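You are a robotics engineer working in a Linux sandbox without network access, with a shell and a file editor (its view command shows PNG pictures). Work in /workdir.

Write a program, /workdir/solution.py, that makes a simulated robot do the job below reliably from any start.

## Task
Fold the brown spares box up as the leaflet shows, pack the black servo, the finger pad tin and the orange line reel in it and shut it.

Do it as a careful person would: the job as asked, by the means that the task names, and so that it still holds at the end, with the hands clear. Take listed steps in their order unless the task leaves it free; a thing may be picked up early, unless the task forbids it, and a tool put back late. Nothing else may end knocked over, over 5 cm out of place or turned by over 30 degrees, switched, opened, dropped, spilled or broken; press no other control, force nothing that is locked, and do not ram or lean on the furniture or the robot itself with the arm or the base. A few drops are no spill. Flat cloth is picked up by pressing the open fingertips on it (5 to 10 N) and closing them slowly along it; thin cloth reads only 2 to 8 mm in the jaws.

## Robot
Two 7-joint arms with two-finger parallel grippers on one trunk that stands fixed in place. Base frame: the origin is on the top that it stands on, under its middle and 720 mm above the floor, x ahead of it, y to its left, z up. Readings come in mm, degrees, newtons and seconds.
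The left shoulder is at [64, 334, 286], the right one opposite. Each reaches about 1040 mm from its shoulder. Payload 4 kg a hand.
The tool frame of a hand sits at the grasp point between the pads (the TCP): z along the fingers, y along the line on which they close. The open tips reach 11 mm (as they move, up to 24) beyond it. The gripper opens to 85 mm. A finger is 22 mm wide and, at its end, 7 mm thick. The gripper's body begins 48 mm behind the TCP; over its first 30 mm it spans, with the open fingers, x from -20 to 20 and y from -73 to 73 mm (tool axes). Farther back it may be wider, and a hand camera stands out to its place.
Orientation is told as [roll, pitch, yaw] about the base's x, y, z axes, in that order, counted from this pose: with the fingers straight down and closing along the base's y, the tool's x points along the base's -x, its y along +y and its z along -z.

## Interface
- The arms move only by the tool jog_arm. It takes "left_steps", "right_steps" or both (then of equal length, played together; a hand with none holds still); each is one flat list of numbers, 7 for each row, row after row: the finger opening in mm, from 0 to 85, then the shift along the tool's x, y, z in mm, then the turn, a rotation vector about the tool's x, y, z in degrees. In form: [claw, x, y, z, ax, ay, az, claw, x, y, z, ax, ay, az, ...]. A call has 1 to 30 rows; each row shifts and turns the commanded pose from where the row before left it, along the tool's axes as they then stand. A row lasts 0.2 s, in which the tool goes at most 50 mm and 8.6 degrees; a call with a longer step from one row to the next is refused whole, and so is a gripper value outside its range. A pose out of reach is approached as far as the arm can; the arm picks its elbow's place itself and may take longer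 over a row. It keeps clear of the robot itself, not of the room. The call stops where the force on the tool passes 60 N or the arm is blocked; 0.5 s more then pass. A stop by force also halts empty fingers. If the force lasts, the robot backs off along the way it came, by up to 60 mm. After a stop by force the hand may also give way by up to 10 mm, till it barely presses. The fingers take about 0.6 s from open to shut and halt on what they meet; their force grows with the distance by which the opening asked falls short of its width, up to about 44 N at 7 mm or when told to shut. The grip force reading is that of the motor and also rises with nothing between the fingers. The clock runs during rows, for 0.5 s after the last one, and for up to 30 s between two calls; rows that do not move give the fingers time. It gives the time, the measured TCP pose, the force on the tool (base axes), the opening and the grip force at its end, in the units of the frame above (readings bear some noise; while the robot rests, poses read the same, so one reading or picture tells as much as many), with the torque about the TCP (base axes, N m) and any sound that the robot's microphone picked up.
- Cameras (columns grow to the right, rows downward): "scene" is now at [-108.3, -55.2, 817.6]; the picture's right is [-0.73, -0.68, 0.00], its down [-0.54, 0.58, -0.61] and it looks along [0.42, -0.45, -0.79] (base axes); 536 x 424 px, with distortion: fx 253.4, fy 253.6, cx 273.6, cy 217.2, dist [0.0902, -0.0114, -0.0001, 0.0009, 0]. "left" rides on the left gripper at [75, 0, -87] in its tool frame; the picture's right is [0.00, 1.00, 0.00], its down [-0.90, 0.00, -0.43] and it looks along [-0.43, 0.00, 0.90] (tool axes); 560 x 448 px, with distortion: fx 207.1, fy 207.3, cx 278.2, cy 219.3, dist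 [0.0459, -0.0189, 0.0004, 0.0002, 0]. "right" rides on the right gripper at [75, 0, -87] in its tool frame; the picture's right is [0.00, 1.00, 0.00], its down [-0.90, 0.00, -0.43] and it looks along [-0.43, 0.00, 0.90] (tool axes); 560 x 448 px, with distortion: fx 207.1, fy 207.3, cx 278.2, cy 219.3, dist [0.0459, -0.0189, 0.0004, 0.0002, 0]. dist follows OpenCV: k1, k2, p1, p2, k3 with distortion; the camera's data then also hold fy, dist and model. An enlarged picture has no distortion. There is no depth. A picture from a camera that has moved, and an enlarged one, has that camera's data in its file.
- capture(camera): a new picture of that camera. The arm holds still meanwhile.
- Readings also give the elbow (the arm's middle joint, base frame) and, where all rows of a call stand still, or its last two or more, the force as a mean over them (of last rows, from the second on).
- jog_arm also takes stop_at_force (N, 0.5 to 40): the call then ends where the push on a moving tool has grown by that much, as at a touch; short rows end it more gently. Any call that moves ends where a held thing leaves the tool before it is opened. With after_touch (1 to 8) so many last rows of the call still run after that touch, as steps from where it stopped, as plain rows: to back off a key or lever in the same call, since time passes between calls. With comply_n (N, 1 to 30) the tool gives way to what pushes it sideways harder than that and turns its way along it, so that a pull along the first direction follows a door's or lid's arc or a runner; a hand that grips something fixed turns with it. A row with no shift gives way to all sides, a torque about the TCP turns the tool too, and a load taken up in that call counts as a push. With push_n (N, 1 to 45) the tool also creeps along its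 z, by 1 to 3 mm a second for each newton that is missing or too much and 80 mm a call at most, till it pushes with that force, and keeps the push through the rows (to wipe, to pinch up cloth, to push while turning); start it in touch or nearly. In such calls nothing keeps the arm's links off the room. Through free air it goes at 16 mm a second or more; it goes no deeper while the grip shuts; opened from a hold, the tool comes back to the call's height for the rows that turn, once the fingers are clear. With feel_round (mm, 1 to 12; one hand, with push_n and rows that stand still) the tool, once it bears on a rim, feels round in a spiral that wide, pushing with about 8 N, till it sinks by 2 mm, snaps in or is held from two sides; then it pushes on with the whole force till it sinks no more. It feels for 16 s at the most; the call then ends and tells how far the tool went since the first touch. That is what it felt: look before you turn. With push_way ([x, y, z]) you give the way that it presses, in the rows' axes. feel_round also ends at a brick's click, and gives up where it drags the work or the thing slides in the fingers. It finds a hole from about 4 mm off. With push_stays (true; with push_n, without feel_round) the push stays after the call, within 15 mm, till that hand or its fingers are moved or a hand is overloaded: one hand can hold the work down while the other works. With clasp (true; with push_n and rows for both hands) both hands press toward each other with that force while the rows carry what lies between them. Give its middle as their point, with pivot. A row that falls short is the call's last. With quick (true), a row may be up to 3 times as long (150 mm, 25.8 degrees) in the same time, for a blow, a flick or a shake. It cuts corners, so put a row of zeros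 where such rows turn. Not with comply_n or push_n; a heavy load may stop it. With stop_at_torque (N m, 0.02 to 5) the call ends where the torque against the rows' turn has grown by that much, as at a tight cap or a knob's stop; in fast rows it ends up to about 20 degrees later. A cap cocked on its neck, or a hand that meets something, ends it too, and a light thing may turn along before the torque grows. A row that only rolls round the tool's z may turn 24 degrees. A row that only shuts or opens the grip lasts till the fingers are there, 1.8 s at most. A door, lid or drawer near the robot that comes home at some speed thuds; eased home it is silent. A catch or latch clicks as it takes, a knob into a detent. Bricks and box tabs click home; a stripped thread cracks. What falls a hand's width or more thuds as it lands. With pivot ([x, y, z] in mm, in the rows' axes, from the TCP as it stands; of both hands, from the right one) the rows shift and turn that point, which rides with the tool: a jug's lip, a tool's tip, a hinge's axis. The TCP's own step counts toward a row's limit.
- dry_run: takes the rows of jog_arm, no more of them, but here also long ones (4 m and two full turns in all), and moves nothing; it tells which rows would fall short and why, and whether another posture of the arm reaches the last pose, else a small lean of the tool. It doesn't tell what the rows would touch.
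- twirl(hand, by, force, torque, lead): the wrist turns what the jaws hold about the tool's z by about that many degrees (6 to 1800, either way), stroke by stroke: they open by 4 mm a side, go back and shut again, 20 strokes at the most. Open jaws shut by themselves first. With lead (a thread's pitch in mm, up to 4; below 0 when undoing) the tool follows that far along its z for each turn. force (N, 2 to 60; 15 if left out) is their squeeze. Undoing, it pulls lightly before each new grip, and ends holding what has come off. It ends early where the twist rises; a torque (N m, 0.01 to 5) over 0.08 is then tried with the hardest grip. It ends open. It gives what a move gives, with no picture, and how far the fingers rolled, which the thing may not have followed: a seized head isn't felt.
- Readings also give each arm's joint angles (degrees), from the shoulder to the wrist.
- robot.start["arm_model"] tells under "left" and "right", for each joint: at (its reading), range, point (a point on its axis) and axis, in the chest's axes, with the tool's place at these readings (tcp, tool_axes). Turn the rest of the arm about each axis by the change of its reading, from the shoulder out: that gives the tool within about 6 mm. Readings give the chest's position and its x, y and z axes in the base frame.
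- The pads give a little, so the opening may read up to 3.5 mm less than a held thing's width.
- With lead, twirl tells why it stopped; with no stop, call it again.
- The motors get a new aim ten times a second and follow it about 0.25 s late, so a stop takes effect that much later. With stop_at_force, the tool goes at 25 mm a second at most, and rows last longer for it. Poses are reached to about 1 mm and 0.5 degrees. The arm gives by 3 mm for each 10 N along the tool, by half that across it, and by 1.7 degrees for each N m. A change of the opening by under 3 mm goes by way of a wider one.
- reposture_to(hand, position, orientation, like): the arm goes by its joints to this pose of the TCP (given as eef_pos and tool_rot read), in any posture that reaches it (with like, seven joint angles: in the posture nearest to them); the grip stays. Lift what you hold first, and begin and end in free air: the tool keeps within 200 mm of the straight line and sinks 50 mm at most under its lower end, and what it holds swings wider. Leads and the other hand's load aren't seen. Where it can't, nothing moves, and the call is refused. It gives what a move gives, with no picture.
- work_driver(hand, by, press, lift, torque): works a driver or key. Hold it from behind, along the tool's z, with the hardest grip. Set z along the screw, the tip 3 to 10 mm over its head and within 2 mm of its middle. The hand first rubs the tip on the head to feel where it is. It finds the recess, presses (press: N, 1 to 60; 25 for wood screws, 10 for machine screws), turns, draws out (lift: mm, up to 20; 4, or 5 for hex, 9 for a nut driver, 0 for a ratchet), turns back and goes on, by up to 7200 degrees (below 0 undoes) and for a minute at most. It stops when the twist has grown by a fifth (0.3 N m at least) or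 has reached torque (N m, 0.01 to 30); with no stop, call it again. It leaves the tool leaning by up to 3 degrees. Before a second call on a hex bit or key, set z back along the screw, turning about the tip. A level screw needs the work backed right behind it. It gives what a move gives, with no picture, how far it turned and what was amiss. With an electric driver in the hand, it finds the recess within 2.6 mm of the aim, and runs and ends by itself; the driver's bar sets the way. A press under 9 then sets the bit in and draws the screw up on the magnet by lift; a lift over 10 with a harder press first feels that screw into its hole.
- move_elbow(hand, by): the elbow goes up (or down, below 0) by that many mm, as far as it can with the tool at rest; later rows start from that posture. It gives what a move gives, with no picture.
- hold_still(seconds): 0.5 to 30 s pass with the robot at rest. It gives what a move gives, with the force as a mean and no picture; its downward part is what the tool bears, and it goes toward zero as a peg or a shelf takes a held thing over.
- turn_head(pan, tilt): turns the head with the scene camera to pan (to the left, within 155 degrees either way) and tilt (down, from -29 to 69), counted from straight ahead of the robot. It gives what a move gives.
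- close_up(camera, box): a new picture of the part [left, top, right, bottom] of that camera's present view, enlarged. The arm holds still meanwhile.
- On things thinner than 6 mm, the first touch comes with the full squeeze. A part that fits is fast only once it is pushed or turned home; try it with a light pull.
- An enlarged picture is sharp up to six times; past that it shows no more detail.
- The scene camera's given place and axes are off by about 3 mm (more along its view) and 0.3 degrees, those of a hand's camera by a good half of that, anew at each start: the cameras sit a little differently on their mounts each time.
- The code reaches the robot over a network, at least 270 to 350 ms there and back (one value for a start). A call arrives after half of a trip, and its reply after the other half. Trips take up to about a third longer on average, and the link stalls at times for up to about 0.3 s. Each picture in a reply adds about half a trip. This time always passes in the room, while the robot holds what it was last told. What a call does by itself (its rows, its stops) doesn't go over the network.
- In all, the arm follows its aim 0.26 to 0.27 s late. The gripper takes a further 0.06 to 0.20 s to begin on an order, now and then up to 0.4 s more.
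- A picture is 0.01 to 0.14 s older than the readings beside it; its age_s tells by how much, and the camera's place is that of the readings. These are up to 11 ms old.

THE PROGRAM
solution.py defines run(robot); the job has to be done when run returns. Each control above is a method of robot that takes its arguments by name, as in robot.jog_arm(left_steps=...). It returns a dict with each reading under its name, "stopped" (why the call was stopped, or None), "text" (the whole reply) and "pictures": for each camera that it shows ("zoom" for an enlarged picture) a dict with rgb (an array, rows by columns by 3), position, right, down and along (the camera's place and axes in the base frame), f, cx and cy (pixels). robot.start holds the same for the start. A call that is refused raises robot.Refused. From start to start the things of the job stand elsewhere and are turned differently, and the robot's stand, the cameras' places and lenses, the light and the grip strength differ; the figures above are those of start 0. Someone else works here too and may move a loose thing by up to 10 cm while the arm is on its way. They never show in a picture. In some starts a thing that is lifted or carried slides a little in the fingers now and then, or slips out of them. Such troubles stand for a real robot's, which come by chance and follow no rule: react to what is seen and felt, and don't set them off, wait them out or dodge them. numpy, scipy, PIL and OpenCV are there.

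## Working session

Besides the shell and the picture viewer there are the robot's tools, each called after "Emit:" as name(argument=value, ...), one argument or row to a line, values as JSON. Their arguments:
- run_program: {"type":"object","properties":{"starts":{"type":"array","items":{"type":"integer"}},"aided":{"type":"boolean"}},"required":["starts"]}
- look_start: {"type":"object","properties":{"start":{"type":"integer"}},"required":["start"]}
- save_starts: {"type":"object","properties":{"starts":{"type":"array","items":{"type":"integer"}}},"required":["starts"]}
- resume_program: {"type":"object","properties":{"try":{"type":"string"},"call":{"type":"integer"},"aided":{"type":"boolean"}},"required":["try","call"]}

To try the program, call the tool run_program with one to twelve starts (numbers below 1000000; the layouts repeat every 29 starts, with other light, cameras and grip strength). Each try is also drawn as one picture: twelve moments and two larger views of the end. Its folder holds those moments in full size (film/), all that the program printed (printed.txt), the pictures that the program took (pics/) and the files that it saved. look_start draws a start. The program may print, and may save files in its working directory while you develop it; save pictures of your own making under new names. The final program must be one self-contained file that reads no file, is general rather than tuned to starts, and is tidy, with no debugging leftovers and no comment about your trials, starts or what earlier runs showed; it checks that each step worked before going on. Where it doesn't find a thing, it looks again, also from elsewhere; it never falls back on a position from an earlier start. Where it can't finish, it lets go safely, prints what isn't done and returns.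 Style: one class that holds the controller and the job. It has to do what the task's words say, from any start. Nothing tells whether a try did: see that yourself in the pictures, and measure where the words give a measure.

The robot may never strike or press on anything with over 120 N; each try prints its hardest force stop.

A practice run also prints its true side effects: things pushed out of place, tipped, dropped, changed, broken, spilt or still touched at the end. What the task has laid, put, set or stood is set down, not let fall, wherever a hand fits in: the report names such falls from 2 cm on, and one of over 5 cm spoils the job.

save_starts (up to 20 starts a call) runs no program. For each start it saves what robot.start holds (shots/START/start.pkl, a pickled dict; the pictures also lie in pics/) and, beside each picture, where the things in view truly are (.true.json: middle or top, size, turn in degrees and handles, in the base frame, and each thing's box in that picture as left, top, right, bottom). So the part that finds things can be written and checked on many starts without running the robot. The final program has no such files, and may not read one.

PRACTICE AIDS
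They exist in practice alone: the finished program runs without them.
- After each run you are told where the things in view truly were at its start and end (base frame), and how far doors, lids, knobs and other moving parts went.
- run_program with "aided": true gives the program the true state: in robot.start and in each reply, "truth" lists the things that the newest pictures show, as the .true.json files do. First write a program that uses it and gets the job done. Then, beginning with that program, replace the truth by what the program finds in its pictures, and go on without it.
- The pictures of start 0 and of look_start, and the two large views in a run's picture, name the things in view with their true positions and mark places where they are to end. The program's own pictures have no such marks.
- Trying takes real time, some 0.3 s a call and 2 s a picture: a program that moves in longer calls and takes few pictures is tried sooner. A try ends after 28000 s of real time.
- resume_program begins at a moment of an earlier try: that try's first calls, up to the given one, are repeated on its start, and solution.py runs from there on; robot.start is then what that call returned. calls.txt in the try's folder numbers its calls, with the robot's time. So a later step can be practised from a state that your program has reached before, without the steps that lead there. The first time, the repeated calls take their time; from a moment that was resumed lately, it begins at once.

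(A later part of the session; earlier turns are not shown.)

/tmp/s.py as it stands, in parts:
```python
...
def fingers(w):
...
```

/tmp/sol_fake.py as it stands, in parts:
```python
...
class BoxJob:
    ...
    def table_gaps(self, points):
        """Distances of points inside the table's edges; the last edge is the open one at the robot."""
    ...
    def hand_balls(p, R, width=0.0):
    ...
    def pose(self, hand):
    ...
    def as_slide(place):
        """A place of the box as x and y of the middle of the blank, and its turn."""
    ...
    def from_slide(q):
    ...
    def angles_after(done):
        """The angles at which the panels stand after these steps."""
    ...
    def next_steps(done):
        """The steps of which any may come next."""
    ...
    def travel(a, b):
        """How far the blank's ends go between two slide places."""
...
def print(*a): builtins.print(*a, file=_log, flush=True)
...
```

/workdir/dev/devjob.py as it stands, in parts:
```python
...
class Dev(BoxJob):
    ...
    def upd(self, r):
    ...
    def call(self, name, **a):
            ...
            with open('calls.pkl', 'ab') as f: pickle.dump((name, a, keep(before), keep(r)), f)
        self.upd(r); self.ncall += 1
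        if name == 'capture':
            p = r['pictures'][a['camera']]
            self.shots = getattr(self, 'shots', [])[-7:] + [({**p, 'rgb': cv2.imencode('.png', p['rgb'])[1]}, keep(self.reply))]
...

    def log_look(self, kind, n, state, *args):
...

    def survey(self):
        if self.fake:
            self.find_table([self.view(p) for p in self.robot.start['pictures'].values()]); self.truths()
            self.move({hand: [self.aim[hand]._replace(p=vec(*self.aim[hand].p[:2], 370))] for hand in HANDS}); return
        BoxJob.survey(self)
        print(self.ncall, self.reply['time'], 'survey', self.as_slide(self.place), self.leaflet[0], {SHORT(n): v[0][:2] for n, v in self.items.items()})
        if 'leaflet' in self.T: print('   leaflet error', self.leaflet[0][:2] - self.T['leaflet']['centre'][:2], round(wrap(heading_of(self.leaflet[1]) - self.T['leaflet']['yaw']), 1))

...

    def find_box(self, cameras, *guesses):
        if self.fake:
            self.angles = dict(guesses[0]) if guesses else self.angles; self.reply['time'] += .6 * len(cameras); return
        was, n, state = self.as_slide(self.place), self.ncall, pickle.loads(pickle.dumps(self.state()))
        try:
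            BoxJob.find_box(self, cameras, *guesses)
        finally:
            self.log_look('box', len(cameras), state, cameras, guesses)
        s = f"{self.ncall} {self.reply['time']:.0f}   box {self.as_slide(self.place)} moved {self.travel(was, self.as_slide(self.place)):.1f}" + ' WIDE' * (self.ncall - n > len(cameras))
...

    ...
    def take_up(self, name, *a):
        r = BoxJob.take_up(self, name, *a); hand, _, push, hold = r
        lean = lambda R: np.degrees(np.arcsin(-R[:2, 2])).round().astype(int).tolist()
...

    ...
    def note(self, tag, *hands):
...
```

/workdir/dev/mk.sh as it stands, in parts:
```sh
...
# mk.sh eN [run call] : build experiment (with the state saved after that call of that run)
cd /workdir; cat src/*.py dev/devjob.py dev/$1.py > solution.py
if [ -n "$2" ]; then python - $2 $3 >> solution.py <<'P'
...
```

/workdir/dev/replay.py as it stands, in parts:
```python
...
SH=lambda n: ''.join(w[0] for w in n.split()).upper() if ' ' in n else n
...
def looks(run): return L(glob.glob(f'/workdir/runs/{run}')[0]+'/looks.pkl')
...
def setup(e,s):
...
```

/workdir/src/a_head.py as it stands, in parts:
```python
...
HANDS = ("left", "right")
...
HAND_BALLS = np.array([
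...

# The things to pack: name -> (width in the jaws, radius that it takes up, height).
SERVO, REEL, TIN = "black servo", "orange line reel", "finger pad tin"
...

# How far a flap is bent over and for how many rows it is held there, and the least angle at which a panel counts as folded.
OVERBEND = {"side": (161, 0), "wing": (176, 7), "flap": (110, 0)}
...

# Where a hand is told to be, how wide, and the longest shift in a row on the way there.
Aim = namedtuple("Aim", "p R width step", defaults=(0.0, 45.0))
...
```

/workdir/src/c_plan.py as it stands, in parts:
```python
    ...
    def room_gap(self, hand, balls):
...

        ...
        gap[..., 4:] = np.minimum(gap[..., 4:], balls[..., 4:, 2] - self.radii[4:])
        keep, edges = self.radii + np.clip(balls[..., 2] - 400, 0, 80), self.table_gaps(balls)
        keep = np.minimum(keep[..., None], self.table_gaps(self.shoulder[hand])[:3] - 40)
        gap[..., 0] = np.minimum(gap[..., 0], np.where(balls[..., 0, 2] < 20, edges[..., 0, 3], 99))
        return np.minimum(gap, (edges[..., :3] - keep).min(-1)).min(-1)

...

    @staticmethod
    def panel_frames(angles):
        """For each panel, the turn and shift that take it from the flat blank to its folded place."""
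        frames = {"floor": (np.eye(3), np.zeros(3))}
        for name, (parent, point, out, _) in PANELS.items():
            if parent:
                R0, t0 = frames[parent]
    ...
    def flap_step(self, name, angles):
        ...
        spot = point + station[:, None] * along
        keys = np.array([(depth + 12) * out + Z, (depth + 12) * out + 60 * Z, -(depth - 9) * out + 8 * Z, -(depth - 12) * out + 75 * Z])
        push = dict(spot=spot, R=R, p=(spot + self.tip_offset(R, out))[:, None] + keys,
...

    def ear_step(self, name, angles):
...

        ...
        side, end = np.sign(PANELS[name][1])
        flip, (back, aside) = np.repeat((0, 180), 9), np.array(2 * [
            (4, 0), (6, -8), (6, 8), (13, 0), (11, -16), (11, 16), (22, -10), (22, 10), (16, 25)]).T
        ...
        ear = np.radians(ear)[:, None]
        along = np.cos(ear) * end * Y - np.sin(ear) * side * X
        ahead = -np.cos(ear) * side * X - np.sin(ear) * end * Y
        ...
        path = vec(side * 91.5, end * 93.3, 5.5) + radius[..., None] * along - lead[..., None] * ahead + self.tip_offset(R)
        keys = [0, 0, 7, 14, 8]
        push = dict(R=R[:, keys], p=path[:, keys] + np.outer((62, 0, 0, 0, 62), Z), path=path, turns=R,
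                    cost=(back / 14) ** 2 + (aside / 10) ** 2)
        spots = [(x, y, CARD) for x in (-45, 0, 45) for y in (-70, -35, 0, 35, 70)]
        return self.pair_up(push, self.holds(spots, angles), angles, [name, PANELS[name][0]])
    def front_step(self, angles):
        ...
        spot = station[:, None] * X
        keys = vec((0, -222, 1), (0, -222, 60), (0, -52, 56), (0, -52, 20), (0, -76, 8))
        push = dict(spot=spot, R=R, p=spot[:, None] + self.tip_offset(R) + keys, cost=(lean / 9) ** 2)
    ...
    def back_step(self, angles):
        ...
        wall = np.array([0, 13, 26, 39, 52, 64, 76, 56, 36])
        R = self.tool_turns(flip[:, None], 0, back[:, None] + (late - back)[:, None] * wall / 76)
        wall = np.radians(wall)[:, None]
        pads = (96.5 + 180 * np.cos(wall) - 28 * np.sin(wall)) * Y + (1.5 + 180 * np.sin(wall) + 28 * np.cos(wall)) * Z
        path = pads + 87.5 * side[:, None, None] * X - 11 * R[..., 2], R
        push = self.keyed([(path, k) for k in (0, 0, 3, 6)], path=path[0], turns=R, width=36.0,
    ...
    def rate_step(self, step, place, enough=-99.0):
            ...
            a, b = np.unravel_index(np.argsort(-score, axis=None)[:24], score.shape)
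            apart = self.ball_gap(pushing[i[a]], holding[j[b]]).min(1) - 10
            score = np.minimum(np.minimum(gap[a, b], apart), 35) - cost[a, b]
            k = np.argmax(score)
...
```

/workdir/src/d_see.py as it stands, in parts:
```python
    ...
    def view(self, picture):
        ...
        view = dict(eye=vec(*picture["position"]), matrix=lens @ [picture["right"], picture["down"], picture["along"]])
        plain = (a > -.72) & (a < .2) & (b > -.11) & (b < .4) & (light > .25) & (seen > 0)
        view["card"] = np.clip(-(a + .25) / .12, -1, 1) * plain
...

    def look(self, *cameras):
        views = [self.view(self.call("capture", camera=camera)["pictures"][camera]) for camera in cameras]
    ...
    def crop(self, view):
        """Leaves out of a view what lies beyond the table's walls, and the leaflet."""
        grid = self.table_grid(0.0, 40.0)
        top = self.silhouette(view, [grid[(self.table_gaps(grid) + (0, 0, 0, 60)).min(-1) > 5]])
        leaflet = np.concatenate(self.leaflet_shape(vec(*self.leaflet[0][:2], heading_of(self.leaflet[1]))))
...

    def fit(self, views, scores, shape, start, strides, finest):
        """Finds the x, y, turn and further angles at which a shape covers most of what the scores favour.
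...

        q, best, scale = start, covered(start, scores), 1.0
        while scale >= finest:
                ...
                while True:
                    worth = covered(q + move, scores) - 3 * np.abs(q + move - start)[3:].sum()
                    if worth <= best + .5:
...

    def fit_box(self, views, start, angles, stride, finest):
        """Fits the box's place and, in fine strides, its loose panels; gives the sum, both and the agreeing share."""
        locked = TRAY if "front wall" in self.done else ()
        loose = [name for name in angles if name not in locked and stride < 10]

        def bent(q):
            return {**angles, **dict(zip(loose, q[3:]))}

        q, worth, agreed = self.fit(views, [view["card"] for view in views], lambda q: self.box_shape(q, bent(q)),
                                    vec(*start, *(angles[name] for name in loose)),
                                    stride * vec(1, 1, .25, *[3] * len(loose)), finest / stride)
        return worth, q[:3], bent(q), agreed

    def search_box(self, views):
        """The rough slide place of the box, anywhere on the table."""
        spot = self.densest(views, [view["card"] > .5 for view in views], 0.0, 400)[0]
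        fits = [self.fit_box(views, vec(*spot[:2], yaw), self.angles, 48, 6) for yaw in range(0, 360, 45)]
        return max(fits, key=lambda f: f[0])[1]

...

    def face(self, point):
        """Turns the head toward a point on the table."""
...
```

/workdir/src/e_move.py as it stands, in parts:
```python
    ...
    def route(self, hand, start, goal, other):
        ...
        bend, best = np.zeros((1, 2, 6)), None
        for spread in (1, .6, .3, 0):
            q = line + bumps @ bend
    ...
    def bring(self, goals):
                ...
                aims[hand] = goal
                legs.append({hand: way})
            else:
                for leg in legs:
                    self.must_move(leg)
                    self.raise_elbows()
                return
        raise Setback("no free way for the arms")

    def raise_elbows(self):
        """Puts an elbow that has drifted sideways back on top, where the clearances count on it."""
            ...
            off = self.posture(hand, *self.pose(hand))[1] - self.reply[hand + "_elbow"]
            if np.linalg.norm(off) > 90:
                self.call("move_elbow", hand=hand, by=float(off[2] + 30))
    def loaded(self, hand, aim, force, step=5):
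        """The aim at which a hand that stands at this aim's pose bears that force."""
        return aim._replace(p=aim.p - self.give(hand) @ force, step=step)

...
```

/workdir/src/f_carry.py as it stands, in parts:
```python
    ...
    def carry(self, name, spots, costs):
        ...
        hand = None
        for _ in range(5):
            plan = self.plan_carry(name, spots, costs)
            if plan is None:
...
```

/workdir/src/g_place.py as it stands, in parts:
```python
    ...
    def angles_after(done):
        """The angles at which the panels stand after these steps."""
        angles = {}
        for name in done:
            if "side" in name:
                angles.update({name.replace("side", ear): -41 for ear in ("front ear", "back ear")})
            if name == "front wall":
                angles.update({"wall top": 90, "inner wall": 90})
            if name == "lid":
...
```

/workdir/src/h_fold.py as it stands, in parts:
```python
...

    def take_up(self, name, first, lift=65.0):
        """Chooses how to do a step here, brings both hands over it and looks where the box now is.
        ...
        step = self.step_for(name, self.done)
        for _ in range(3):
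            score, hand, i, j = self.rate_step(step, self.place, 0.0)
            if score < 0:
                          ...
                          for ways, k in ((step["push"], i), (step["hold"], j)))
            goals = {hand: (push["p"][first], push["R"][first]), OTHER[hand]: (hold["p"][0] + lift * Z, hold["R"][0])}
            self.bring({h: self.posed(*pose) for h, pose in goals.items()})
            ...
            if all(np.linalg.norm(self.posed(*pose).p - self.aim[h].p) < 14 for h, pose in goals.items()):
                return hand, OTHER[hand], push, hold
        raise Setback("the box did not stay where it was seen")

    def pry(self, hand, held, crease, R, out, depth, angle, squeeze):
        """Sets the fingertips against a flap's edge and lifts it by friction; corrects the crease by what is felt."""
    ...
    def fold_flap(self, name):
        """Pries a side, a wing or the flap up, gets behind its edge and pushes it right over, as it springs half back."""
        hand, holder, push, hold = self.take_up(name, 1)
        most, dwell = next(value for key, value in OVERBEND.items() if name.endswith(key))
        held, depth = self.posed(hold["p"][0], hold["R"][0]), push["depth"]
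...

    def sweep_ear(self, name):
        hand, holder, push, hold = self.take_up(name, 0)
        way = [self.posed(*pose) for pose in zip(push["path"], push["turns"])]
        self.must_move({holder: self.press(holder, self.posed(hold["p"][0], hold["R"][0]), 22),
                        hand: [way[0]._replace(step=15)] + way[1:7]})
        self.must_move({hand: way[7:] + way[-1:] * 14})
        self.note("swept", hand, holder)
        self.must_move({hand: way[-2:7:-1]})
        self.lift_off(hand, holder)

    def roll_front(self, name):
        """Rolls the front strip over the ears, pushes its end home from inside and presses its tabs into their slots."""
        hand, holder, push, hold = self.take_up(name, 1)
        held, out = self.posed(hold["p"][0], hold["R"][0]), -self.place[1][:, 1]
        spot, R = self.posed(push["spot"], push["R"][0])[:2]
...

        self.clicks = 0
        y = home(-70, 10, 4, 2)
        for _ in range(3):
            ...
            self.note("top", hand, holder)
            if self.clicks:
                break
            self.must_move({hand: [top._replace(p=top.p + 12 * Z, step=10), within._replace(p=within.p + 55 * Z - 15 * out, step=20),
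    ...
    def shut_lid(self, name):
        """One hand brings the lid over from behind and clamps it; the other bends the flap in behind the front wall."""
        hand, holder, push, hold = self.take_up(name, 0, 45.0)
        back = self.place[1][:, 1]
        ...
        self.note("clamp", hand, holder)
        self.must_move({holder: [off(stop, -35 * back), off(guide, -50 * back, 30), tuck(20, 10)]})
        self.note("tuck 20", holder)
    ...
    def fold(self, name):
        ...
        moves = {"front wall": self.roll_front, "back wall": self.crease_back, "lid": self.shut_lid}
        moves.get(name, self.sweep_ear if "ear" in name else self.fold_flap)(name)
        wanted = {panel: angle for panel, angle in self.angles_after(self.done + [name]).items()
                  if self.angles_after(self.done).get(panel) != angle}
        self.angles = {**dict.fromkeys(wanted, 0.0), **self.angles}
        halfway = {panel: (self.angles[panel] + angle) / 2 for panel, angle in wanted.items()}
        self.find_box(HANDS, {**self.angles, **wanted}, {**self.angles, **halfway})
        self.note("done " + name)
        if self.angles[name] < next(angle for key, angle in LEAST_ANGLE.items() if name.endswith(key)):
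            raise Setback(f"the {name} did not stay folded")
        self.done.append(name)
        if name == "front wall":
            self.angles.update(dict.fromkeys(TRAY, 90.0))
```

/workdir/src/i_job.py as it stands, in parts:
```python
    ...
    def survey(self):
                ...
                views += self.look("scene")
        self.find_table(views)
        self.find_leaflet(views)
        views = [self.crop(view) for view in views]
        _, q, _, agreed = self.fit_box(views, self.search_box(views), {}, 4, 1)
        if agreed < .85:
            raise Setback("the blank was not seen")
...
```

View /tmp/a.png

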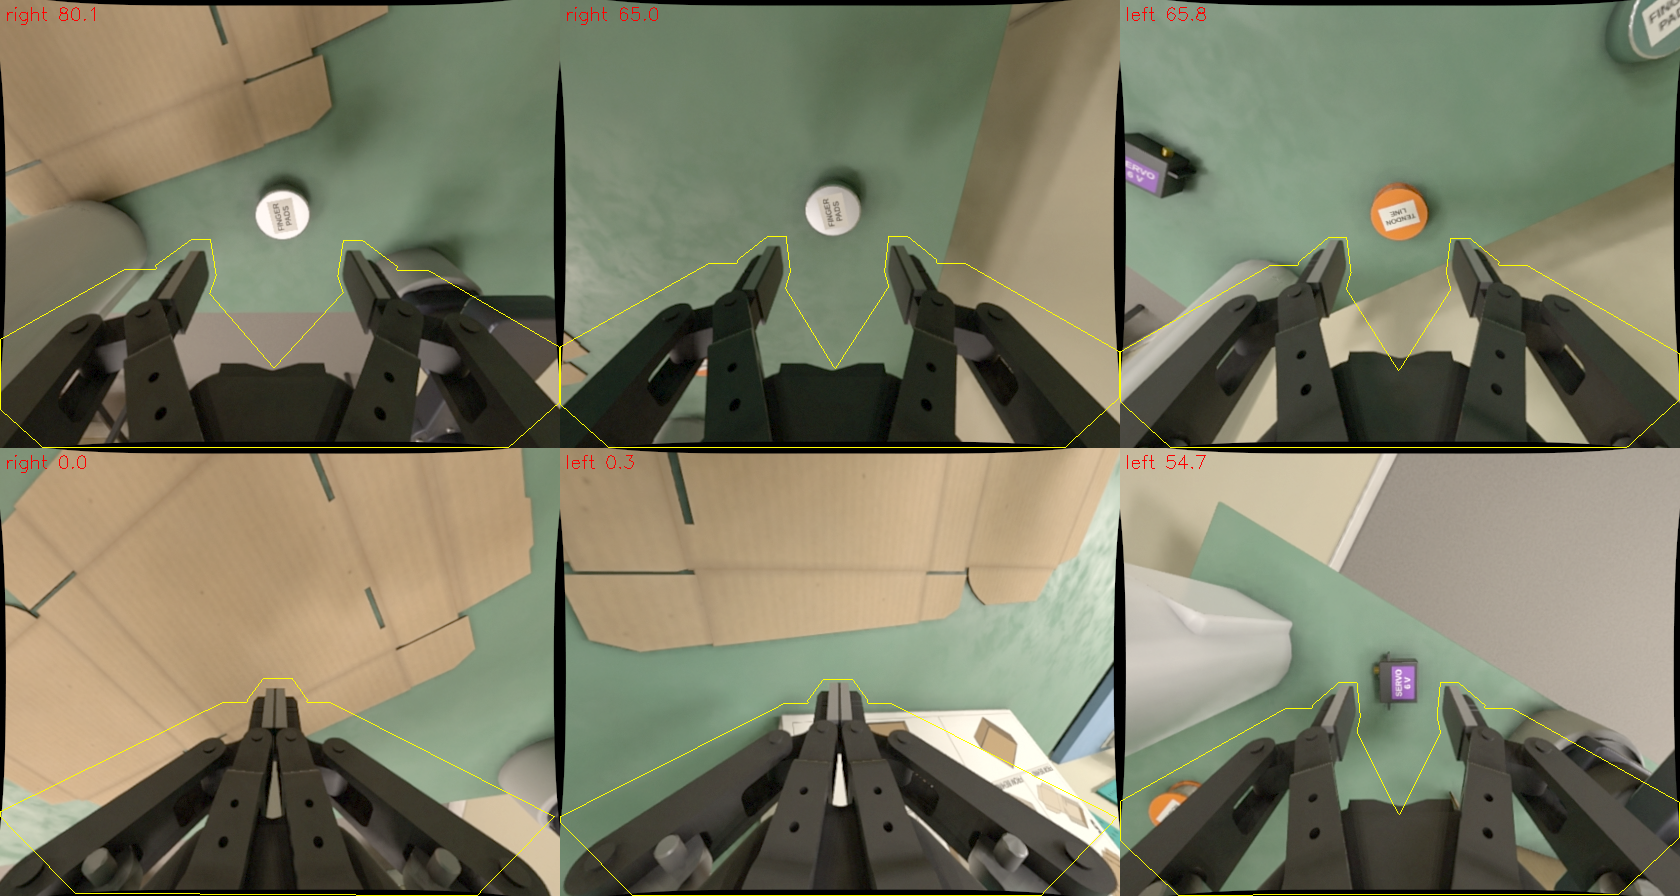

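```bash
cd /workdir; python - <<'E'
s=open('src/d_see.py').read()
old=s[s.index('        plain = (a > -.72)'):s.index('    def look(self')]
new='''        view["seen"], view["table"] = seen, (np.abs(a) < .15) & (np.abs(b) < .15) & (light > .25) & (seen > 0)
        seen[self.silhouette(view, self.finger_shapes()) > 0] = 0
        for centre, radius in self.robot_balls():
            u, v, depth = self.project(view, centre)
            if depth > radius + 15 and np.hypot(u - lens[0, 2], v - lens[1, 2]) < 3 * lens[0, 0]:
                stretch = np.linalg.norm(centre - view["eye"]) / depth
                cv2.circle(seen, (int(u), int(v)), int(lens[0, 0] * radius * stretch / depth), 0, -1)
        seen = seen > 0
        card = np.clip(-(a + .25) / .12, -1, 1) * (seen & (a > -.72) & (a < .2) & (b > -.13) & (b < .4) & (light > DARK))
        view.update(seen=seen, card=card, green=seen & (a > -.15), ground=view["table"] | (card > .9) & (b > 0) & (a > -.62),
                    white=seen & (np.abs(a + .32) < .12) & (b < -.06) & (b > -.35) & (light > .7),
                    orange=seen * (b > -.05) * np.clip(-(a + .56) / .1, 0, 1), purple=seen & (a < -.3) & (b < -.42))
        return view

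    def finger_shapes(self):
        """Convex bodies that cover the fingers as they stand."""
        bodies = []
        for hand in HANDS:
            (p, R), half = self.pose(hand), self.reply[hand + "_gripper_width"] / 2
            tip = np.sqrt(57.5 ** 2 - (half - 5.5) ** 2) - 33
            cuts = [(13, half - 2, half + 9, tip + 1), (14, half - 2, half + 13, tip - 30),
                    (13, half - 2, half + 24, tip - 33), (25, 0, 80, -72)]
            cuts = np.array([[(x, y, z) for x in (-a, a) for y in (b, c)] for a, b, c, z in cuts]).reshape(2, 8, 3)
            bodies += [p + body * (1, side, 1) @ R.T for body in cuts for side in (-1, 1)]
        return bodies

    def robot_balls(self):
        """Middles and radii of balls that cover the trunk, and the arms down to the fingers."""
        bars, balls = self.posts[:-1], []
        for hand in HANDS:
            p, R = self.pose(hand)
            elbow = vec(*self.reply[hand + "_elbow"])
            bars += [(self.shoulder[hand], elbow, 62), (elbow, p - WRIST_TO_TCP * R[:, 2], 54)]
            balls += zip(self.hand_balls(p, R)[8:], HAND_BALLS[8:, 3] + 2)
        return balls + [(centre, radius) for a, b, radius in bars for centre in np.linspace(a, b, 24)]

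'''
s=s.replace(old,new)
s=s.replace("grid[(self.table_gaps(grid) + (0, 0, 0, 60)).min(-1) > 5]","grid[self.table_gaps(grid).min(-1) > 5]").replace("grid = self.table_grid(0.0, 40.0)\n        top","grid = self.table_grid(0.0, 20.0)\n        top")
s=s.replace("def fit(self, views, scores, shape, start, strides, finest):","def fit(self, views, scores, shape, start, strides, finest, doubt=lambda q: 0):")
s=s.replace("""        q, best, scale = start, covered(start, scores), 1.0""","""        q, best, scale = start, covered(start, scores) - doubt(start), 1.0""")
s=s.replace("""covered(q + move, scores) - 3 * np.abs(q + move - start)[3:].sum()""","""covered(q + move, scores) - doubt(q + move)""")
old=s[s.index('    def fit_box('):s.index('    def search_box')]
new='''    def fit_box(self, views, start, angles, stride, finest):
        """Fits the box's place and, in fine strides, the panels that may sag; gives the sum, both and the agreeing share."""
        locked = TRAY if "front wall" in self.done else ()
        loose = [name for name in angles if name not in locked and stride < 10]
        scores, begun = [view["card"] for view in views], vec(*start, *(angles[name] for name in loose))

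        def bent(q):
            return {**angles, **dict(zip(loose, q[3:]))}

        q, worth, _ = self.fit(views, scores, lambda q: self.box_shape(q, bent(q)), begun,
                               stride * vec(1, 1, .25, *[1.5] * len(loose)), finest / stride,
                               lambda q: LAM * np.square(q - begun)[3:].sum())
        shape = self.box_shape(q, bent(q))
        masks = [self.silhouette(view, shape) for view in views]
        wrong = sum(np.clip(score * (1 - 2.0 * mask), 0, 1).sum() for score, mask in zip(scores, masks))
        return worth, q[:3], bent(q), 1 - wrong / max(sum(score.clip(0).sum() for score in scores), 1)

'''
s=s.replace(old,new)
open('src/d_see.py','w').write(s)
s=open('src/a_head.py').read()
s=s.replace("# Where a hand is told","DARK, LAM = .1, 2.0\n\n# Where a hand is told")
open('src/a_head.py','w').write(s)
E
cat > /tmp/bench.py <<'E'
import sys; sys.path.insert(0,'/workdir/dev')
from replay import *
import off
for kv in sys.argv[2:]: k,v=kv.split('='); setattr(off,k,float(v))
def nominal(j,e):
    a=j.angles_after(j.done); g=e[4][1]
    if g:
        name=[n for n in j.next_steps(j.done) if abs(g[0].get(n,0)-j.angles_after(j.done+[n])[n])<.01 and abs(j.true.get(n,0)-g[0].get(n,0))<30 or n=='back wall']
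        if name: a=j.angles_after(j.done+name[:1])
    for k in a:
        if 'side' in k and 'front wall' not in a: a[k]=85
        if 'ear' in k and a[k]<0: a[k]=-37
        if 'wing' in k: a[k]=100
    return a
errs=[]
for run in sys.argv[1].split(','):
  s=int(run.split('start')[1])
  for e in looks(run):
    if e[1]!='box' or e[6] is None: continue
    j=setup(e,s); t=time.time(); a=nominal(j,e); q0=j.as_slide(j.place)
    if j.travel(q0,j.as_slide(j.tp))>15: q0=j.fit_box(j.views,q0,a,16,4)[1]
    w,q,ang,ok=j.fit_box(j.views,q0,a,4,.5); pl=j.from_slide(q); er=(pl[0]-j.tp[0])@j.tp[1]; da=wrap(q[2]-heading_of(j.tp[1])); errs.append((*er[:2],da))
    bad={SH(k):(round(v),round(j.true.get(k,0))) for k,v in ang.items() if abs(v-j.true.get(k,0))>6}
    if len(sys.argv)<3 or np.hypot(*er[:2])>4.5: print(run[4:],e[0],len(j.views),f"{er[:2]} {da:.1f} ok {ok:.3f} {time.time()-t:.1f}s",*[f'{k}{a}/{b}' for k,(a,b) in bad.items()],flush=True)
errs=np.array(errs); d=np.hypot(*errs[:,:2].T); print(sys.argv[2:],'n',len(d),'median %.2f 90%% %.2f max %.1f yaw90 %.2f'%(np.median(d),np.percentile(d,90),d.max(),np.percentile(abs(errs[:,2]),90)))
E
(python /tmp/bench.py 046_start0 > /tmp/b0.txt & python /tmp/bench.py 046_start17; wait; cat /tmp/b0.txt)
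```

```text
start17 29 1 [ 1.5 -0.7] 0.2 ok 0.993 0.3s
start17 33 1 [-0.2  0.3] -0.2 ok 0.995 0.5s
start17 36 1 [0.2 4.5] -0.4 ok 0.994 0.3s
start17 40 1 [-0.1  3.5] 0.2 ok 0.994 0.5s
start17 42 1 [0.5 3.9] 0.2 ok 0.994 0.3s
start17 46 1 [0.4 4. ] -0.5 ok 0.994 0.3s
start17 51 2 [-2.8  1. ] -0.2 ok 0.995 0.7s
start17 60 2 [-3.1  0. ] -0.2 ok 0.995 0.8s
start17 65 2 [2.5 2.3] -0.5 ok 0.982 1.0s
start17 74 2 [1.5 0.7] -0.1 ok 0.978 1.7s
start17 79 2 [0.2 0. ] -0.1 ok 0.986 1.7s
start17 85 2 [-0.4 -1.2] 0.1 ok 0.981 1.7s
start17 90 2 [0.7 0.4] -0.2 ok 0.946 1.3s
start17 96 2 [-1.8  1.5] -0.9 ok 0.976 1.6s RBE-20/34
start17 100 3 [-0.3  1.3] -0.5 ok 0.976 1.6s RBE-18/34
start17 120 1 [-1.4  3.2] 1.1 ok 0.986 0.7s RBE-37/34
start17 126 1 [-1.9  0.9] -0.0 ok 0.990 0.7s RBE-37/34
start17 131 2 [3.2 1.5] -0.2 ok 0.974 2.2s RBE-25/34
start17 137 2 [ 1.5 -0.2] -0.2 ok 0.964 1.9s RBE-37/34 LFE-36/31
start17 141 3 [ 2.9 -0.1] -0.3 ok 0.962 1.7s RBE-37/34 LFE-36/31 LS78/84
start17 144 1 [  0.6 -11.2] 0.2 ok 0.975 0.9s RBE-33/34 LFE-37/31
start17 150 1 [  0.3 -12.9] 0.2 ok 0.973 0.8s RBE-32/34 LFE-36/31
start17 154 2 [-2.5 -0.8] -0.3 ok 0.971 1.2s RBE-37/34 LFE-24/31
start17 160 2 [-1.6 -1.9] 0.2 ok 0.984 0.9s RBE-37/34 LFE92/83
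start17 165 2 [ 1.7 -2.4] 0.1 ok 0.979 0.7s RBE-31/34 RS92/84 LFE90/83
start17 171 2 [ 2.4 -1.3] -0.3 ok 0.981 1.0s RBE90/79 LFE90/83
start17 175 3 [ 1.4 -1.9] -0.4 ok 0.967 1.3s RBE-30/79 LFE90/83
start17 204 1 [-0.8  1.4] 0.7 ok 0.974 0.5s RBE-37/79 LFE90/83
start17 210 1 [-2.1  1.1] 1.1 ok 0.978 0.5s RBE-37/79 LFE90/83
start17 214 2 [ 0.6 -0.5] 0.2 ok 0.978 1.0s RFE91/84 RBE-32/79 LFE90/83
start17 220 2 [ 0.2 -0.2] 0.2 ok 0.983 0.9s LFE90/83
start17 225 2 [-0.5 -0.6] 0.4 ok 0.982 0.9s LFE90/83
start17 231 2 [-0.3  0.1] 0.6 ok 0.978 1.2s LFE90/83
start17 236 2 [0.4 0.3] -0.8 ok 0.983 0.6s RFE92/84 LFE90/83
start17 261 2 [0.7 4.9] -0.7 ok 0.982 1.8s
start17 265 2 [-1.6 -0.6] -0.1 ok 0.978 0.5s
start17 276 2 [-1.4 -1. ] -0.2 ok 0.986 0.4s
start17 280 2 [-0.6  1.5] 0.2 ok 0.986 0.4s
start17 292 2 [-0.9  0.5] 0.0 ok 0.996 0.5s
start17 297 2 [ 3.7 -2.2] 0.2 ok 0.990 0.7s
start17 305 2 [ 3.1 -3. ] 0.2 ok 0.989 0.9s RLW107/100
start17 350 2 [1.1 1.2] 0.3 ok 0.991 0.9s
start17 358 2 [1.6 0.5] 0.7 ok 0.986 1.1s RLW100/90 BW29/0
start17 364 2 [1.9 0.9] 0.2 ok 0.956 1.0s RLW99/90 BW30/0
start17 376 2 [1.1 3.2] 0.1 ok 0.973 1.1s RLW100/90
[] n 45 median 2.36 90% 4.29 max 12.9 yaw90 0.71
start0 29 1 [ 2.9 -2.1] 0.6 ok 0.993 0.4s
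start0 33 1 [ 2.1 -1.9] 0.2 ok 0.989 0.6s
start0 36 1 [ 2.6 -1.7] 0.2 ok 0.989 0.3s
start0 40 1 [ 2.9 -0.6] 0.2 ok 0.988 0.4s
start0 44 2 [ 1.5 -2.6] 0.4 ok 0.981 0.4s
start0 53 2 [ 0.8 -3.6] -0.2 ok 0.991 0.9s
start0 58 2 [-2.1 -0.8] 0.0 ok 0.956 0.7s
start0 64 3 [-1.7  0.3] 0.1 ok 0.958 1.0s
start0 79 1 [-0.9 -6. ] -0.4 ok 0.991 0.5s
start0 85 1 [-0.5 -3.6] -0.4 ok 0.990 0.4s
start0 90 2 [-1.  -0.4] 0.9 ok 0.962 0.7s
start0 99 2 [-1.7  1.9] 0.5 ok 0.970 1.1s
start0 104 2 [-0.9  1.5] 0.1 ok 0.984 1.2s
start0 110 2 [-0.2 -0.8] 0.5 ok 0.980 1.4s
start0 114 2 [-2.1 -0.4] 0.1 ok 0.968 1.2s
start0 120 2 [-1.2 -1.7] 1.0 ok 0.981 1.0s
start0 126 2 [3.6 0.3] 0.4 ok 0.993 1.5s
start0 132 2 [ 3.9 -0.6] 0.2 ok 0.989 1.7s
start0 136 2 [ 1.3 -2. ] -0.5 ok 0.973 1.1s RBE90/97 RS85/70
start0 142 2 [2.8 1.4] 0.6 ok 0.957 1.1s RFE90/84 RBE90/97 RS84/70 LBE90/98 LS85/70
start0 147 2 [0.7 0.6] 0.9 ok 0.964 1.8s RBE90/97 LBE90/98 LS81/70
start0 161 3 [-0.4  8.8] 0.5 ok 0.782 1.1s RBE90/97 LBE90/98
start0 167 3 [-0.8  8.2] 0.4 ok 0.781 1.6s RBE90/97 LBE90/98
[] n 23 median 2.94 90% 5.62 max 8.9 yaw90 0.81
```

```bash
cd /workdir; python - <<'E'
def edit(f,*pairs):
    s=open(f).read()
    for a,b in pairs:
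        assert s.count(a)==1,(f,a,s.count(a))
        s=s.replace(a,b)
    open(f,'w').write(s)
def between(f,a,b): s=open(f).read(); return s[s.index(a):s.index(b)]
f='src/c_plan.py'
edit(f,
("""        keep, edges = self.radii + np.clip(balls[..., 2] - 400, 0, 80), self.table_gaps(balls)
        keep = np.minimum(keep[..., None], self.table_gaps(self.shoulder[hand])[:3] - 40)
""","""        keep, edges = np.minimum(self.radii[:, None], self.table_gaps(self.shoulder[hand])[:3] - 40), self.table_gaps(balls)
        edges[..., 1] -= np.clip(1.5 * (balls[..., 2] - 420), 0, PEGS)
"""),
("""        keys = np.array([(depth + 12) * out + Z, (depth + 12) * out + 60 * Z, -(depth""","""        keys = np.array([(depth + 12) * out + 60 * Z, (depth + 12) * out + Z, -(depth"""),
("vec((0, -222, 1), (0, -222, 60), (0, -52, 56)","vec((0, -222, 60), (0, -222, 1), (0, -52, 56)"),
(between(f,"        flip, (back, aside) = np.repeat((0, 180), 9)","        along = np.cos(ear)"),
'''        flip, (outward, endward) = np.repeat((0, 180), 7), np.array(2 * [
            (4, 2), (1, 10), (11, 6), (9, -3), (2, 19), (12, 18), (2, 29)]).T
        ear = np.linspace(-58, 160, 15)
        R = self.tool_turns(flip[:, None] + side * end * np.clip(ear, 5, 55), side * outward[:, None], end * endward[:, None])
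        ear = np.radians(ear)[:, None]
'''),
("""        keys = [0, 0, 7, 14, 8]
        push = dict(R=R[:, keys], p=path[:, keys] + np.outer((62, 0, 0, 0, 62), Z), path=path, turns=R,
                    cost=(back / 14) ** 2 + (aside / 10) ** 2)
""","""        nudge = vec(side * 93, end * 72, 28) + self.tip_offset(R[:, 0], side * X)
        push = self.keyed([((path, R), k) for k in (0, 0, 7, 14)] + [((nudge[:, None], R), 0)], path=path, turns=R,
                          cost=(outward / 9) ** 2 + ((endward - 8) / 9) ** 2)
        push["p"][:, 0] += 62 * Z
"""),
("""        R = self.tool_turns(flip[:, None], 0, back[:, None] + (late - back)[:, None] * wall / 76)
        wall = np.radians(wall)[:, None]
""","""        R = self.tool_turns(flip[:, None], 0, back[:, None] + (late - back)[:, None] * wall / 76)
        wall = np.radians(wall)[:, None]
        R = np.array([turn(np.cos(wall) * Y + np.sin(wall) * Z, -9 * s) for s in side]) @ R
"""),
("path = pads + 87.5 * side","path = pads + 83 * side"),
("""            apart = self.ball_gap(pushing[i[a]], holding[j[b]]).min(1) - 10
""","""            apart = np.minimum(self.ball_gap(pushing[i[a]], holding[j[b]]).min(1),
                               self.ball_gap(pushing[i[a], 0], holding[j[b], 0] + HOVER * Z)) - 10
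"""))
edit('src/a_head.py',("# The things to pack:","# How far things stand out from the upper part of the back wall, and how high a hand waits over the card.\nPEGS, HOVER = 120.0, 60.0\n\n# The things to pack:"),
("DARK, LAM = .1, 2.0\n\n",""))
f='src/d_see.py'
edit(f,("light > DARK","light > .1"),("LAM * np.square","2 * np.square"),
(between(f,"    def find_box(","    def face("),'''    def find_box(self, cameras):
        """Looks at the box and finds its place, and which of the guesses at its panels' angles fits best.

        Where the outline does not agree with the pictures, the head looks too and the search goes wider.
        """
        views, q = self.look(*cameras), self.as_slide(self.place)
        for least in (.975, .94, .88):
            if least == .94:
                q = self.fit_box(views, q, self.guesses[0], 24, 3)[1]
            if least == .88:
                self.face(self.place[0])
                views += self.look("scene")
                q = self.search_box(views, q)
            fits = [self.fit_box(views, q, angles, 4, .5) for angles in self.guesses]
            best = int(np.argmax([fit[0] for fit in fits]))
            _, q, angles, agreed = fits[best]
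            if agreed > least:
                self.place, self.angles, self.guesses = self.from_slide(q), angles, [self.guesses[best]]
                return
        raise Setback("the box was not seen")

'''),
('''    def search_box(self, views):
        """The rough slide place of the box, anywhere on the table."""''','''    def search_box(self, views, *known):
        """The rough slide place of the box, near the known ones or anywhere on the table."""'''),
('''        fits = [self.fit_box(views, vec(*spot[:2], yaw), self.angles, 48, 6) for yaw in range(0, 360, 45)]
''','''        starts = [*known, *(vec(*spot[:2], yaw) for yaw in range(0, 360, 45))]
        fits = [self.fit_box(views, q, angles, 48, 6) for q in starts for angles in self.guesses]
'''))
edit('src/b_init.py',("        self.clicks = 0\n","        self.guesses, self.clicks = [{}], 0\n"))
f='src/e_move.py'
edit(f,("for spread in (1, .6, .3, 0):","for spread in (1, .6, 3, 1.5, .6, .3, 0):"),
("""                for leg in legs:
                    self.must_move(leg)
                    self.raise_elbows()
""","""                for leg in legs:
                    self.must_move(leg)
                    self.raise_elbows()
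"""),
("                legs.append({hand: way})\n","                legs += [{hand: list(part)} for part in self.portions(way)]\n"),
('''    def raise_elbows(self):''','''    @staticmethod
    def portions(way, most=14):
        count = -(-len(way) // most)
        return [way[k * len(way) // count:(k + 1) * len(way) // count] for k in range(count)]

    def raise_elbows(self):'''),
("np.linalg.norm(off) > 90:","np.linalg.norm(off) > 80:"),
("""        return aim._replace(p=aim.p - self.give(hand) @ force, step=step)""","""        beyond = self.give(hand) @ force
        return aim._replace(p=aim.p - beyond * min(1, 34 / (np.linalg.norm(beyond) + 1e-9)), step=step)"""),
('''stands at this aim's pose bears that force."""''','''stands at this aim's pose bears that force; a stretched arm gets less."""'''))
edit(f,("{hand: list(part)}","{hand: part}"))
f='src/h_fold.py'
edit(f,("def take_up(self, name, first, lift=65.0):","def take_up(self, name):"),
("""(push["p"][first], push["R"][first]), OTHER[hand]: (hold["p"][0] + lift * Z,""","""(push["p"][0], push["R"][0]), OTHER[hand]: (hold["p"][0] + HOVER * Z,"""),
("""                return hand, OTHER[hand], push, hold
""","""                self.expect(name)
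                return hand, OTHER[hand], push, hold
"""),
('''    def pry(self''','''    def expect(self, name):
        """Sets the guesses for the next look: the step has worked, has got part of the way, or has done nothing."""
        now, before, after = self.guesses[0], self.angles_after(self.done), self.angles_after(self.done + [name])
        changed = {panel: (before.get(panel, 0), angle) for panel, angle in after.items() if before.get(panel) != angle}
        self.guesses = [{**now, **{panel: a + share * (b - a) for panel, (a, b) in changed.items()}} for share in (1, .4, 0)]

    def pry(self'''),
("""        hand, holder, push, hold = self.take_up(name, 1)
        most""","""        hand, holder, push, hold = self.take_up(name)
        most"""),
(between(f,"    def sweep_ear","    def roll_front"),'''    def sweep_ear(self, name):
        """Sweeps an ear right round, comes back, and nudges its side upright again."""
        hand, holder, push, hold = self.take_up(name)
        way = [self.posed(*pose) for pose in zip(push["path"], push["turns"])]
        self.must_move({holder: self.press(holder, self.posed(hold["p"][0], hold["R"][0]), 30),
                        hand: [way[0]._replace(step=15)] + way[1:] + way[-1:] * 10})
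        self.note("swept", hand, holder)
        wall, out = self.posed(push["p"][-1], push["R"][-1], 20), np.sign(PANELS[name][1][0]) * self.place[1][:, 0]
        self.must_move({hand: way[-2:5:-1] + way[4:0:-3] + [wall._replace(p=wall.p + 20 * out), self.loaded(hand, wall, 6 * out, 6)]})
        self.note("nudged", hand, holder)
        self.must_move({hand: [wall._replace(p=wall.p + 16 * out, step=10)]})
        self.lift_off(hand, holder)

'''),
("""        hand, holder, push, hold = self.take_up(name, 1)
        held, out""","""        hand, holder, push, hold = self.take_up(name)
        held, out"""),
("self.take_up(name, 0)\n        way = [self.posed(*pose, 16)","self.take_up(name)\n        way = [self.posed(*pose, 16)"),
("self.take_up(name, 0, 45.0)","self.take_up(name)"),
("        self.clicks = 0\n        y = home","        y = home"),
("        for _ in range(3):\n            home(y - 2","        for _ in range(5):\n            home(y - 2"),
("            if self.clicks:\n","            if self.clicks > 1:\n"),
("""        self.must_move({holder: [off(stop, -35 * back), off(guide""","""        self.must_move({holder: [self.loaded(holder, stop, -7 * back, 2)]})
        self.note("feel", holder)
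        felt = np.clip(dot(self.pose(holder)[0] - stop.p, back), -5, 5)
        guide = off(guide, felt * back)
        self.must_move({holder: [off(stop, -35 * back), off(guide"""),
)
s=open(f).read()
s=s[:s.index("        moves.get(name")]+'''        moves.get(name, self.sweep_ear if "ear" in name else self.fold_flap)(name)
        before, (worked, partly, _) = self.as_slide(self.place), self.guesses
        self.find_box(HANDS)
        self.note("done " + name)
        if "ear" in name and self.angles[name] > 0:
            dragged = self.travel(before, self.as_slide(self.place)) > 22
            self.guesses = [partly if dragged else worked]
            self.angles[name] = self.guesses[0][name]
        if self.angles[name] < next(angle for key, angle in LEAST_ANGLE.items() if name.endswith(key)):
            raise Setback(f"the {name} did not stay folded")
        if name == "front wall" and self.clicks < 2:
            self.clicks += 1
            raise Setback("the tabs were not heard to click home")
        self.done.append(name)
        self.guesses = [self.angles_after(self.done)]
        self.angles = {**self.guesses[0], name: self.angles[name]}
'''
open(f,'w').write(s)
f='src/g_place.py'
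edit(f,(between(f,"        angles = {}\n","    @staticmethod\n    def next_steps"),'''        angles = {}
        for name in done:
            angles.update(FOLDED[name])
        return angles

'''))
edit('src/a_head.py',("# How far a flap is bent","""# The angles at which a step leaves the panels that it moves.
FOLDED = {"front wall": dict.fromkeys(TRAY, 90), "lid flap": {"lid flap": 58}, "back wall": {"back wall": 24, "lid": 5},
          "lid": dict.fromkeys(("back wall", "lid", "lid flap"), 90)}
for _name in ("right", "left"):
    _ears = _name + " front ear", _name + " back ear"
    FOLDED[_name + " side"] = {_name + " side": 85, **dict.fromkeys(_ears, -37)}
    FOLDED.update({_ear: {_ear: 86} for _ear in _ears}, **{_name + " lid wing": {_name + " lid wing": 100}})

# How far a flap is bent"""))
f='src/i_job.py'
edit(f,("""            self.move({hand: [self.aim[hand]._replace(p=vec(*self.aim[hand].p[:2], 370))] for hand in HANDS})
            views += self.look("scene")
""","""            self.find_table(views)
            self.limber_up()
            views += self.look("scene")
"""),
('''    def survey(self):
        """Lifts the hands over the leaflet's height and finds''','''    def limber_up(self):
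        """Lifts the hands over the leaflet's height, unwinds the wrists and takes the elbows away from the back wall."""
        ways = {}
        for hand, sign in zip(HANDS, (-1, 1)):
            (p, R, *_), shoulder, elbow = self.aim[hand], self.shoulder[hand], vec(*self.reply[hand + "_elbow"])
            p, roll = vec(*p[:2], max(p[2], LEAFLET[3] + 80)), sign * self.reply[hand + "_joint angles"][6]
            away = -np.sign(np.cross(elbow - shoulder, (*self.table[1, :2], 0))[2])
            swing = turn(Z, away * np.clip((PEGS + 70 - self.table_gaps(elbow)[1]) / 5, 0, 10))
            ways[hand] = [Aim(p, R), Aim(shoulder + swing @ (p - shoulder), swing @ turn(Z, np.clip(roll, -90, 90) - roll) @ R)]
        self.move(ways)
        for _ in range(2):
            self.raise_elbows()

    def survey(self):
        """Finds'''),
("        if agreed < .85:","        if agreed < .8:"))
f='dev/devjob.py'
edit(f,("""            self.move({hand: [self.aim[hand]._replace(p=vec(*self.aim[hand].p[:2], 370))] for hand in HANDS}); return""","""            self.limber_up(); return"""),
("def find_box(self, cameras, *guesses):","def find_box(self, cameras):"),
("self.angles = dict(guesses[0]) if guesses else self.angles;","self.guesses = self.guesses[:1]; self.angles = dict(self.guesses[0]);"),
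("BoxJob.find_box(self, cameras, *guesses)","BoxJob.find_box(self, cameras)"),
("self.log_look('box', len(cameras), state, cameras, guesses)","self.log_look('box', len(cameras) + (self.ncall - n > len(cameras)), state, cameras)"),
("        self.upd(r); self.ncall += 1\n","        self.upd(r); self.ncall += 1\n        if self.fake and 'left_steps' in a and hasattr(self, 'inside'): self.clicks = 2\n"),
("        r = BoxJob.take_up(self, name, *a);","        self.inside = 1; r = BoxJob.take_up(self, name, *a);"))
E
grep -n "angles" src/g_drag.py src/i_job.py | head -20; bash dev/mk.sh e21; rm -f /tmp/fake*/plan.pkl /tmp/fake*/brings.pkl; (python dev/fake.py "[22]" & python dev/fake.py "[5]"; wait); cut -c1-150 /tmp/fake22/log.txt /tmp/fake5/log.txt
```

```text
src/g_drag.py:15:    def rim(self, angles, spacing=30):
src/g_drag.py:18:        for name, (R, t) in self.panel_frames(angles).items():
src/g_drag.py:34:        rim, t, rng = self.rim(self.angles_after(done), 45), np.linspace(0, 1, 25), np.random.default_rng(3)
src/g_drag.py:63:        free = self.card_gap(self.hand_balls(p, R, 36), self.angles, ("right side", "left side")) > 0
src/i_job.py:9:            p, roll = vec(*p[:2], max(p[2], LEAFLET[3] + 80)), sign * self.reply[hand + "_joint angles"][6]
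== 22 end 522.8000000000003 ['lid'] setbacks 0
== 5 end 632.8000000000006 ['lid'] setbacks 0
1 PLAN [225, -330, 64]RS,LS,RFE,LFE,RBE [389, -355, 61]LBE,FW,RLW,LLW,LF,BW [372, -328, 59]lid cpu 41
1 3 CARRY black servo [ 438. -623.] 80
   -> [ 460. -700.]
14 32 STEP RS 24 left at [164.  30.] 0 [1, 0] hold [-76.  19.] -138 [-8, -28]
22 58 STEP LS 17 right at [-164.   20.] 180 [-1, -24] hold [71. 33.] 0 [-4, 8]
31 87 STEP RFE 23 right at [143. -95.] -5 [1, -10] hold [ 5. 69.] 0 [12, -3]
40 119 STEP LFE 34 right at [-143.  -95.] -175 [-1, -10] hold [ 5. 69.] -180 [12, -1]
47 143 STEP RBE 27 left at [146.  94.] -176 [2, 19] hold [ -4. -76.] -135 [-11, -14]
52 162 CARRY finger pad tin [ 540. -514.] 80
   -> [ 550. -760.]
61 177 CARRY orange line reel [ 651. -454.] 80
   -> [ 760. -520.]
72 200 SLIDE left 8 at [91.5 -2.6 47.4] z [-0.  -0.5 -0.9]
81 225 STEP LBE 12 right at [-140.   99.] -5 [-9, -3] hold [52.  7.] -3 [17, 18]
88 249 STEP FW 26 right at [   0. -222.] -90 [0, -1] hold [ 5. 94.] -2 [11, 18]
105 297 STEP RLW 15 left at [152. 237.] 0 [1, 12] hold [-35. 203.] 179 [-5, -26]
114 323 STEP LLW 18 right at [-152.  222.] 180 [-1, -24] hold [ 54. 251.] 0 [3, 3]
125 358 STEP LF 25 left at [ 22. 394.] 90 [0, 1] hold [ 35. 168.] -133 [-24, -13]
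131 376 CARRY black servo [ 460. -700.] 1
   -> [ 420.  -371.9]
142 398 CARRY finger pad tin [ 550. -760.] 1
   -> [ 452.9 -428.5]
152 419 CARRY orange line reel [ 760. -520.] 1
   -> [ 485.5 -368.8]
164 449 STEP BW 20 left at [ 81. 280.] -93 [-9, 16] hold [ 39. -61.] -90 [-1, -2]
170 466 SLIDE right 3 at [91.5  0.  50.2] z [ 0.  0. -1.]
179 483 STEP lid 21 left at [  4. 370.] -88 [10, 24] hold [   0. -117.] -90 [0, -22]
The box is folded, packed and shut.
END 522.8000000000003 cpu 50 ['lid'] 
1 PLAN [171, 151, -17]RS [194, 4, 31]LS,RFE,RBE [327, -128, 53]LFE,LBE,FW,RLW,LLW,LF,BW [328, -141, 18]lid cpu 61
1 3 CARRY finger pad tin [  16. -152.] 77
   -> [ 190. -430.]
15 37 STEP RS 7 right at [164.  35.] 180 [1, 12] hold [-75.  21.] -1 [-5, -21]
21 57 CARRY black servo [ 193. -233.] 76
   -> [400. 560.]
33 83 CARRY orange line reel [ 351. -109.] 66
   -> [310. 620.]
44 106 SLIDE right 10 at [ 91.5 -45.   50.2] z [ 0.  0. -1.]
54 131 STEP LS 20 left at [-164.  -55.] -180 [-1, 12] hold [ 54. -67.] 2 [14, -16]
63 160 STEP RFE 30 right at [148. -97.] -3 [12, -18] hold [-45.  36.] 0 [-1, 2]
70 184 STEP RBE 23 left at [140.  99.] 5 [9, -3] hold [  7. -72.] -46 [16, -6]
75 202 SLIDE right 10 at [ 91.5 -45.   50.2] z [ 0.  0. -1.]
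87 234 STEP LFE 34 right at [-143.  -95.] -175 [-1, -10] hold [ 1. 70.] -45 [3, -1]
97 267 STEP LBE 20 left at [-143.   95.] 175 [-1, 10] hold [ -6. -78.] 44 [-14, -19]
104 292 STEP FW 16 right at [ -15. -222.] 90 [0, -1] hold [-3. 95.] -137 [-7, 22]
122 342 STEP RLW 18 right at [152. 240.] 0 [1, -24] hold [-55. 268.] -180 [-5, 1]
131 367 STEP LLW 17 left at [-152.  255.] -180 [-1, 12] hold [ 51. 223.] -1 [-4, -21]
141 399 STEP LF 16 right at [ 45. 394.] 90 [0, 1] hold [ 49. 161.] -179 [9, -10]
147 418 CARRY black servo [400. 560.] 1
   -> [ 355.1 -149.1]
160 447 CARRY finger pad tin [ 190. -430.] 1
   -> [ 379.2 -210. ]
172 470 CARRY orange line reel [310. 620.] 1
   -> [ 420.3 -155.7]
186 502 STEP BW 33 left at [ 81. 275.] -89 [-9, -8] hold [-40. -61.] -90 [-1, -2]
192 519 SLIDE right 6 at [ 91.5 -45.   50.2] z [ 0.  0. -1.]
200 538 CARRY black servo [ 355.1 -149.1] 80
   -> [  40. -130.]
210 559 CARRY orange line reel [ 420.3 -155.7] 80
   -> [190. 230.]
225 595 STEP lid 20 left at [  8. 367.] 64 [20, 10] hold [  10. -118.] -95 [23, -21]
The box is folded, packed and shut.
END 632.8000000000006 cpu 76 ['lid'] 
```

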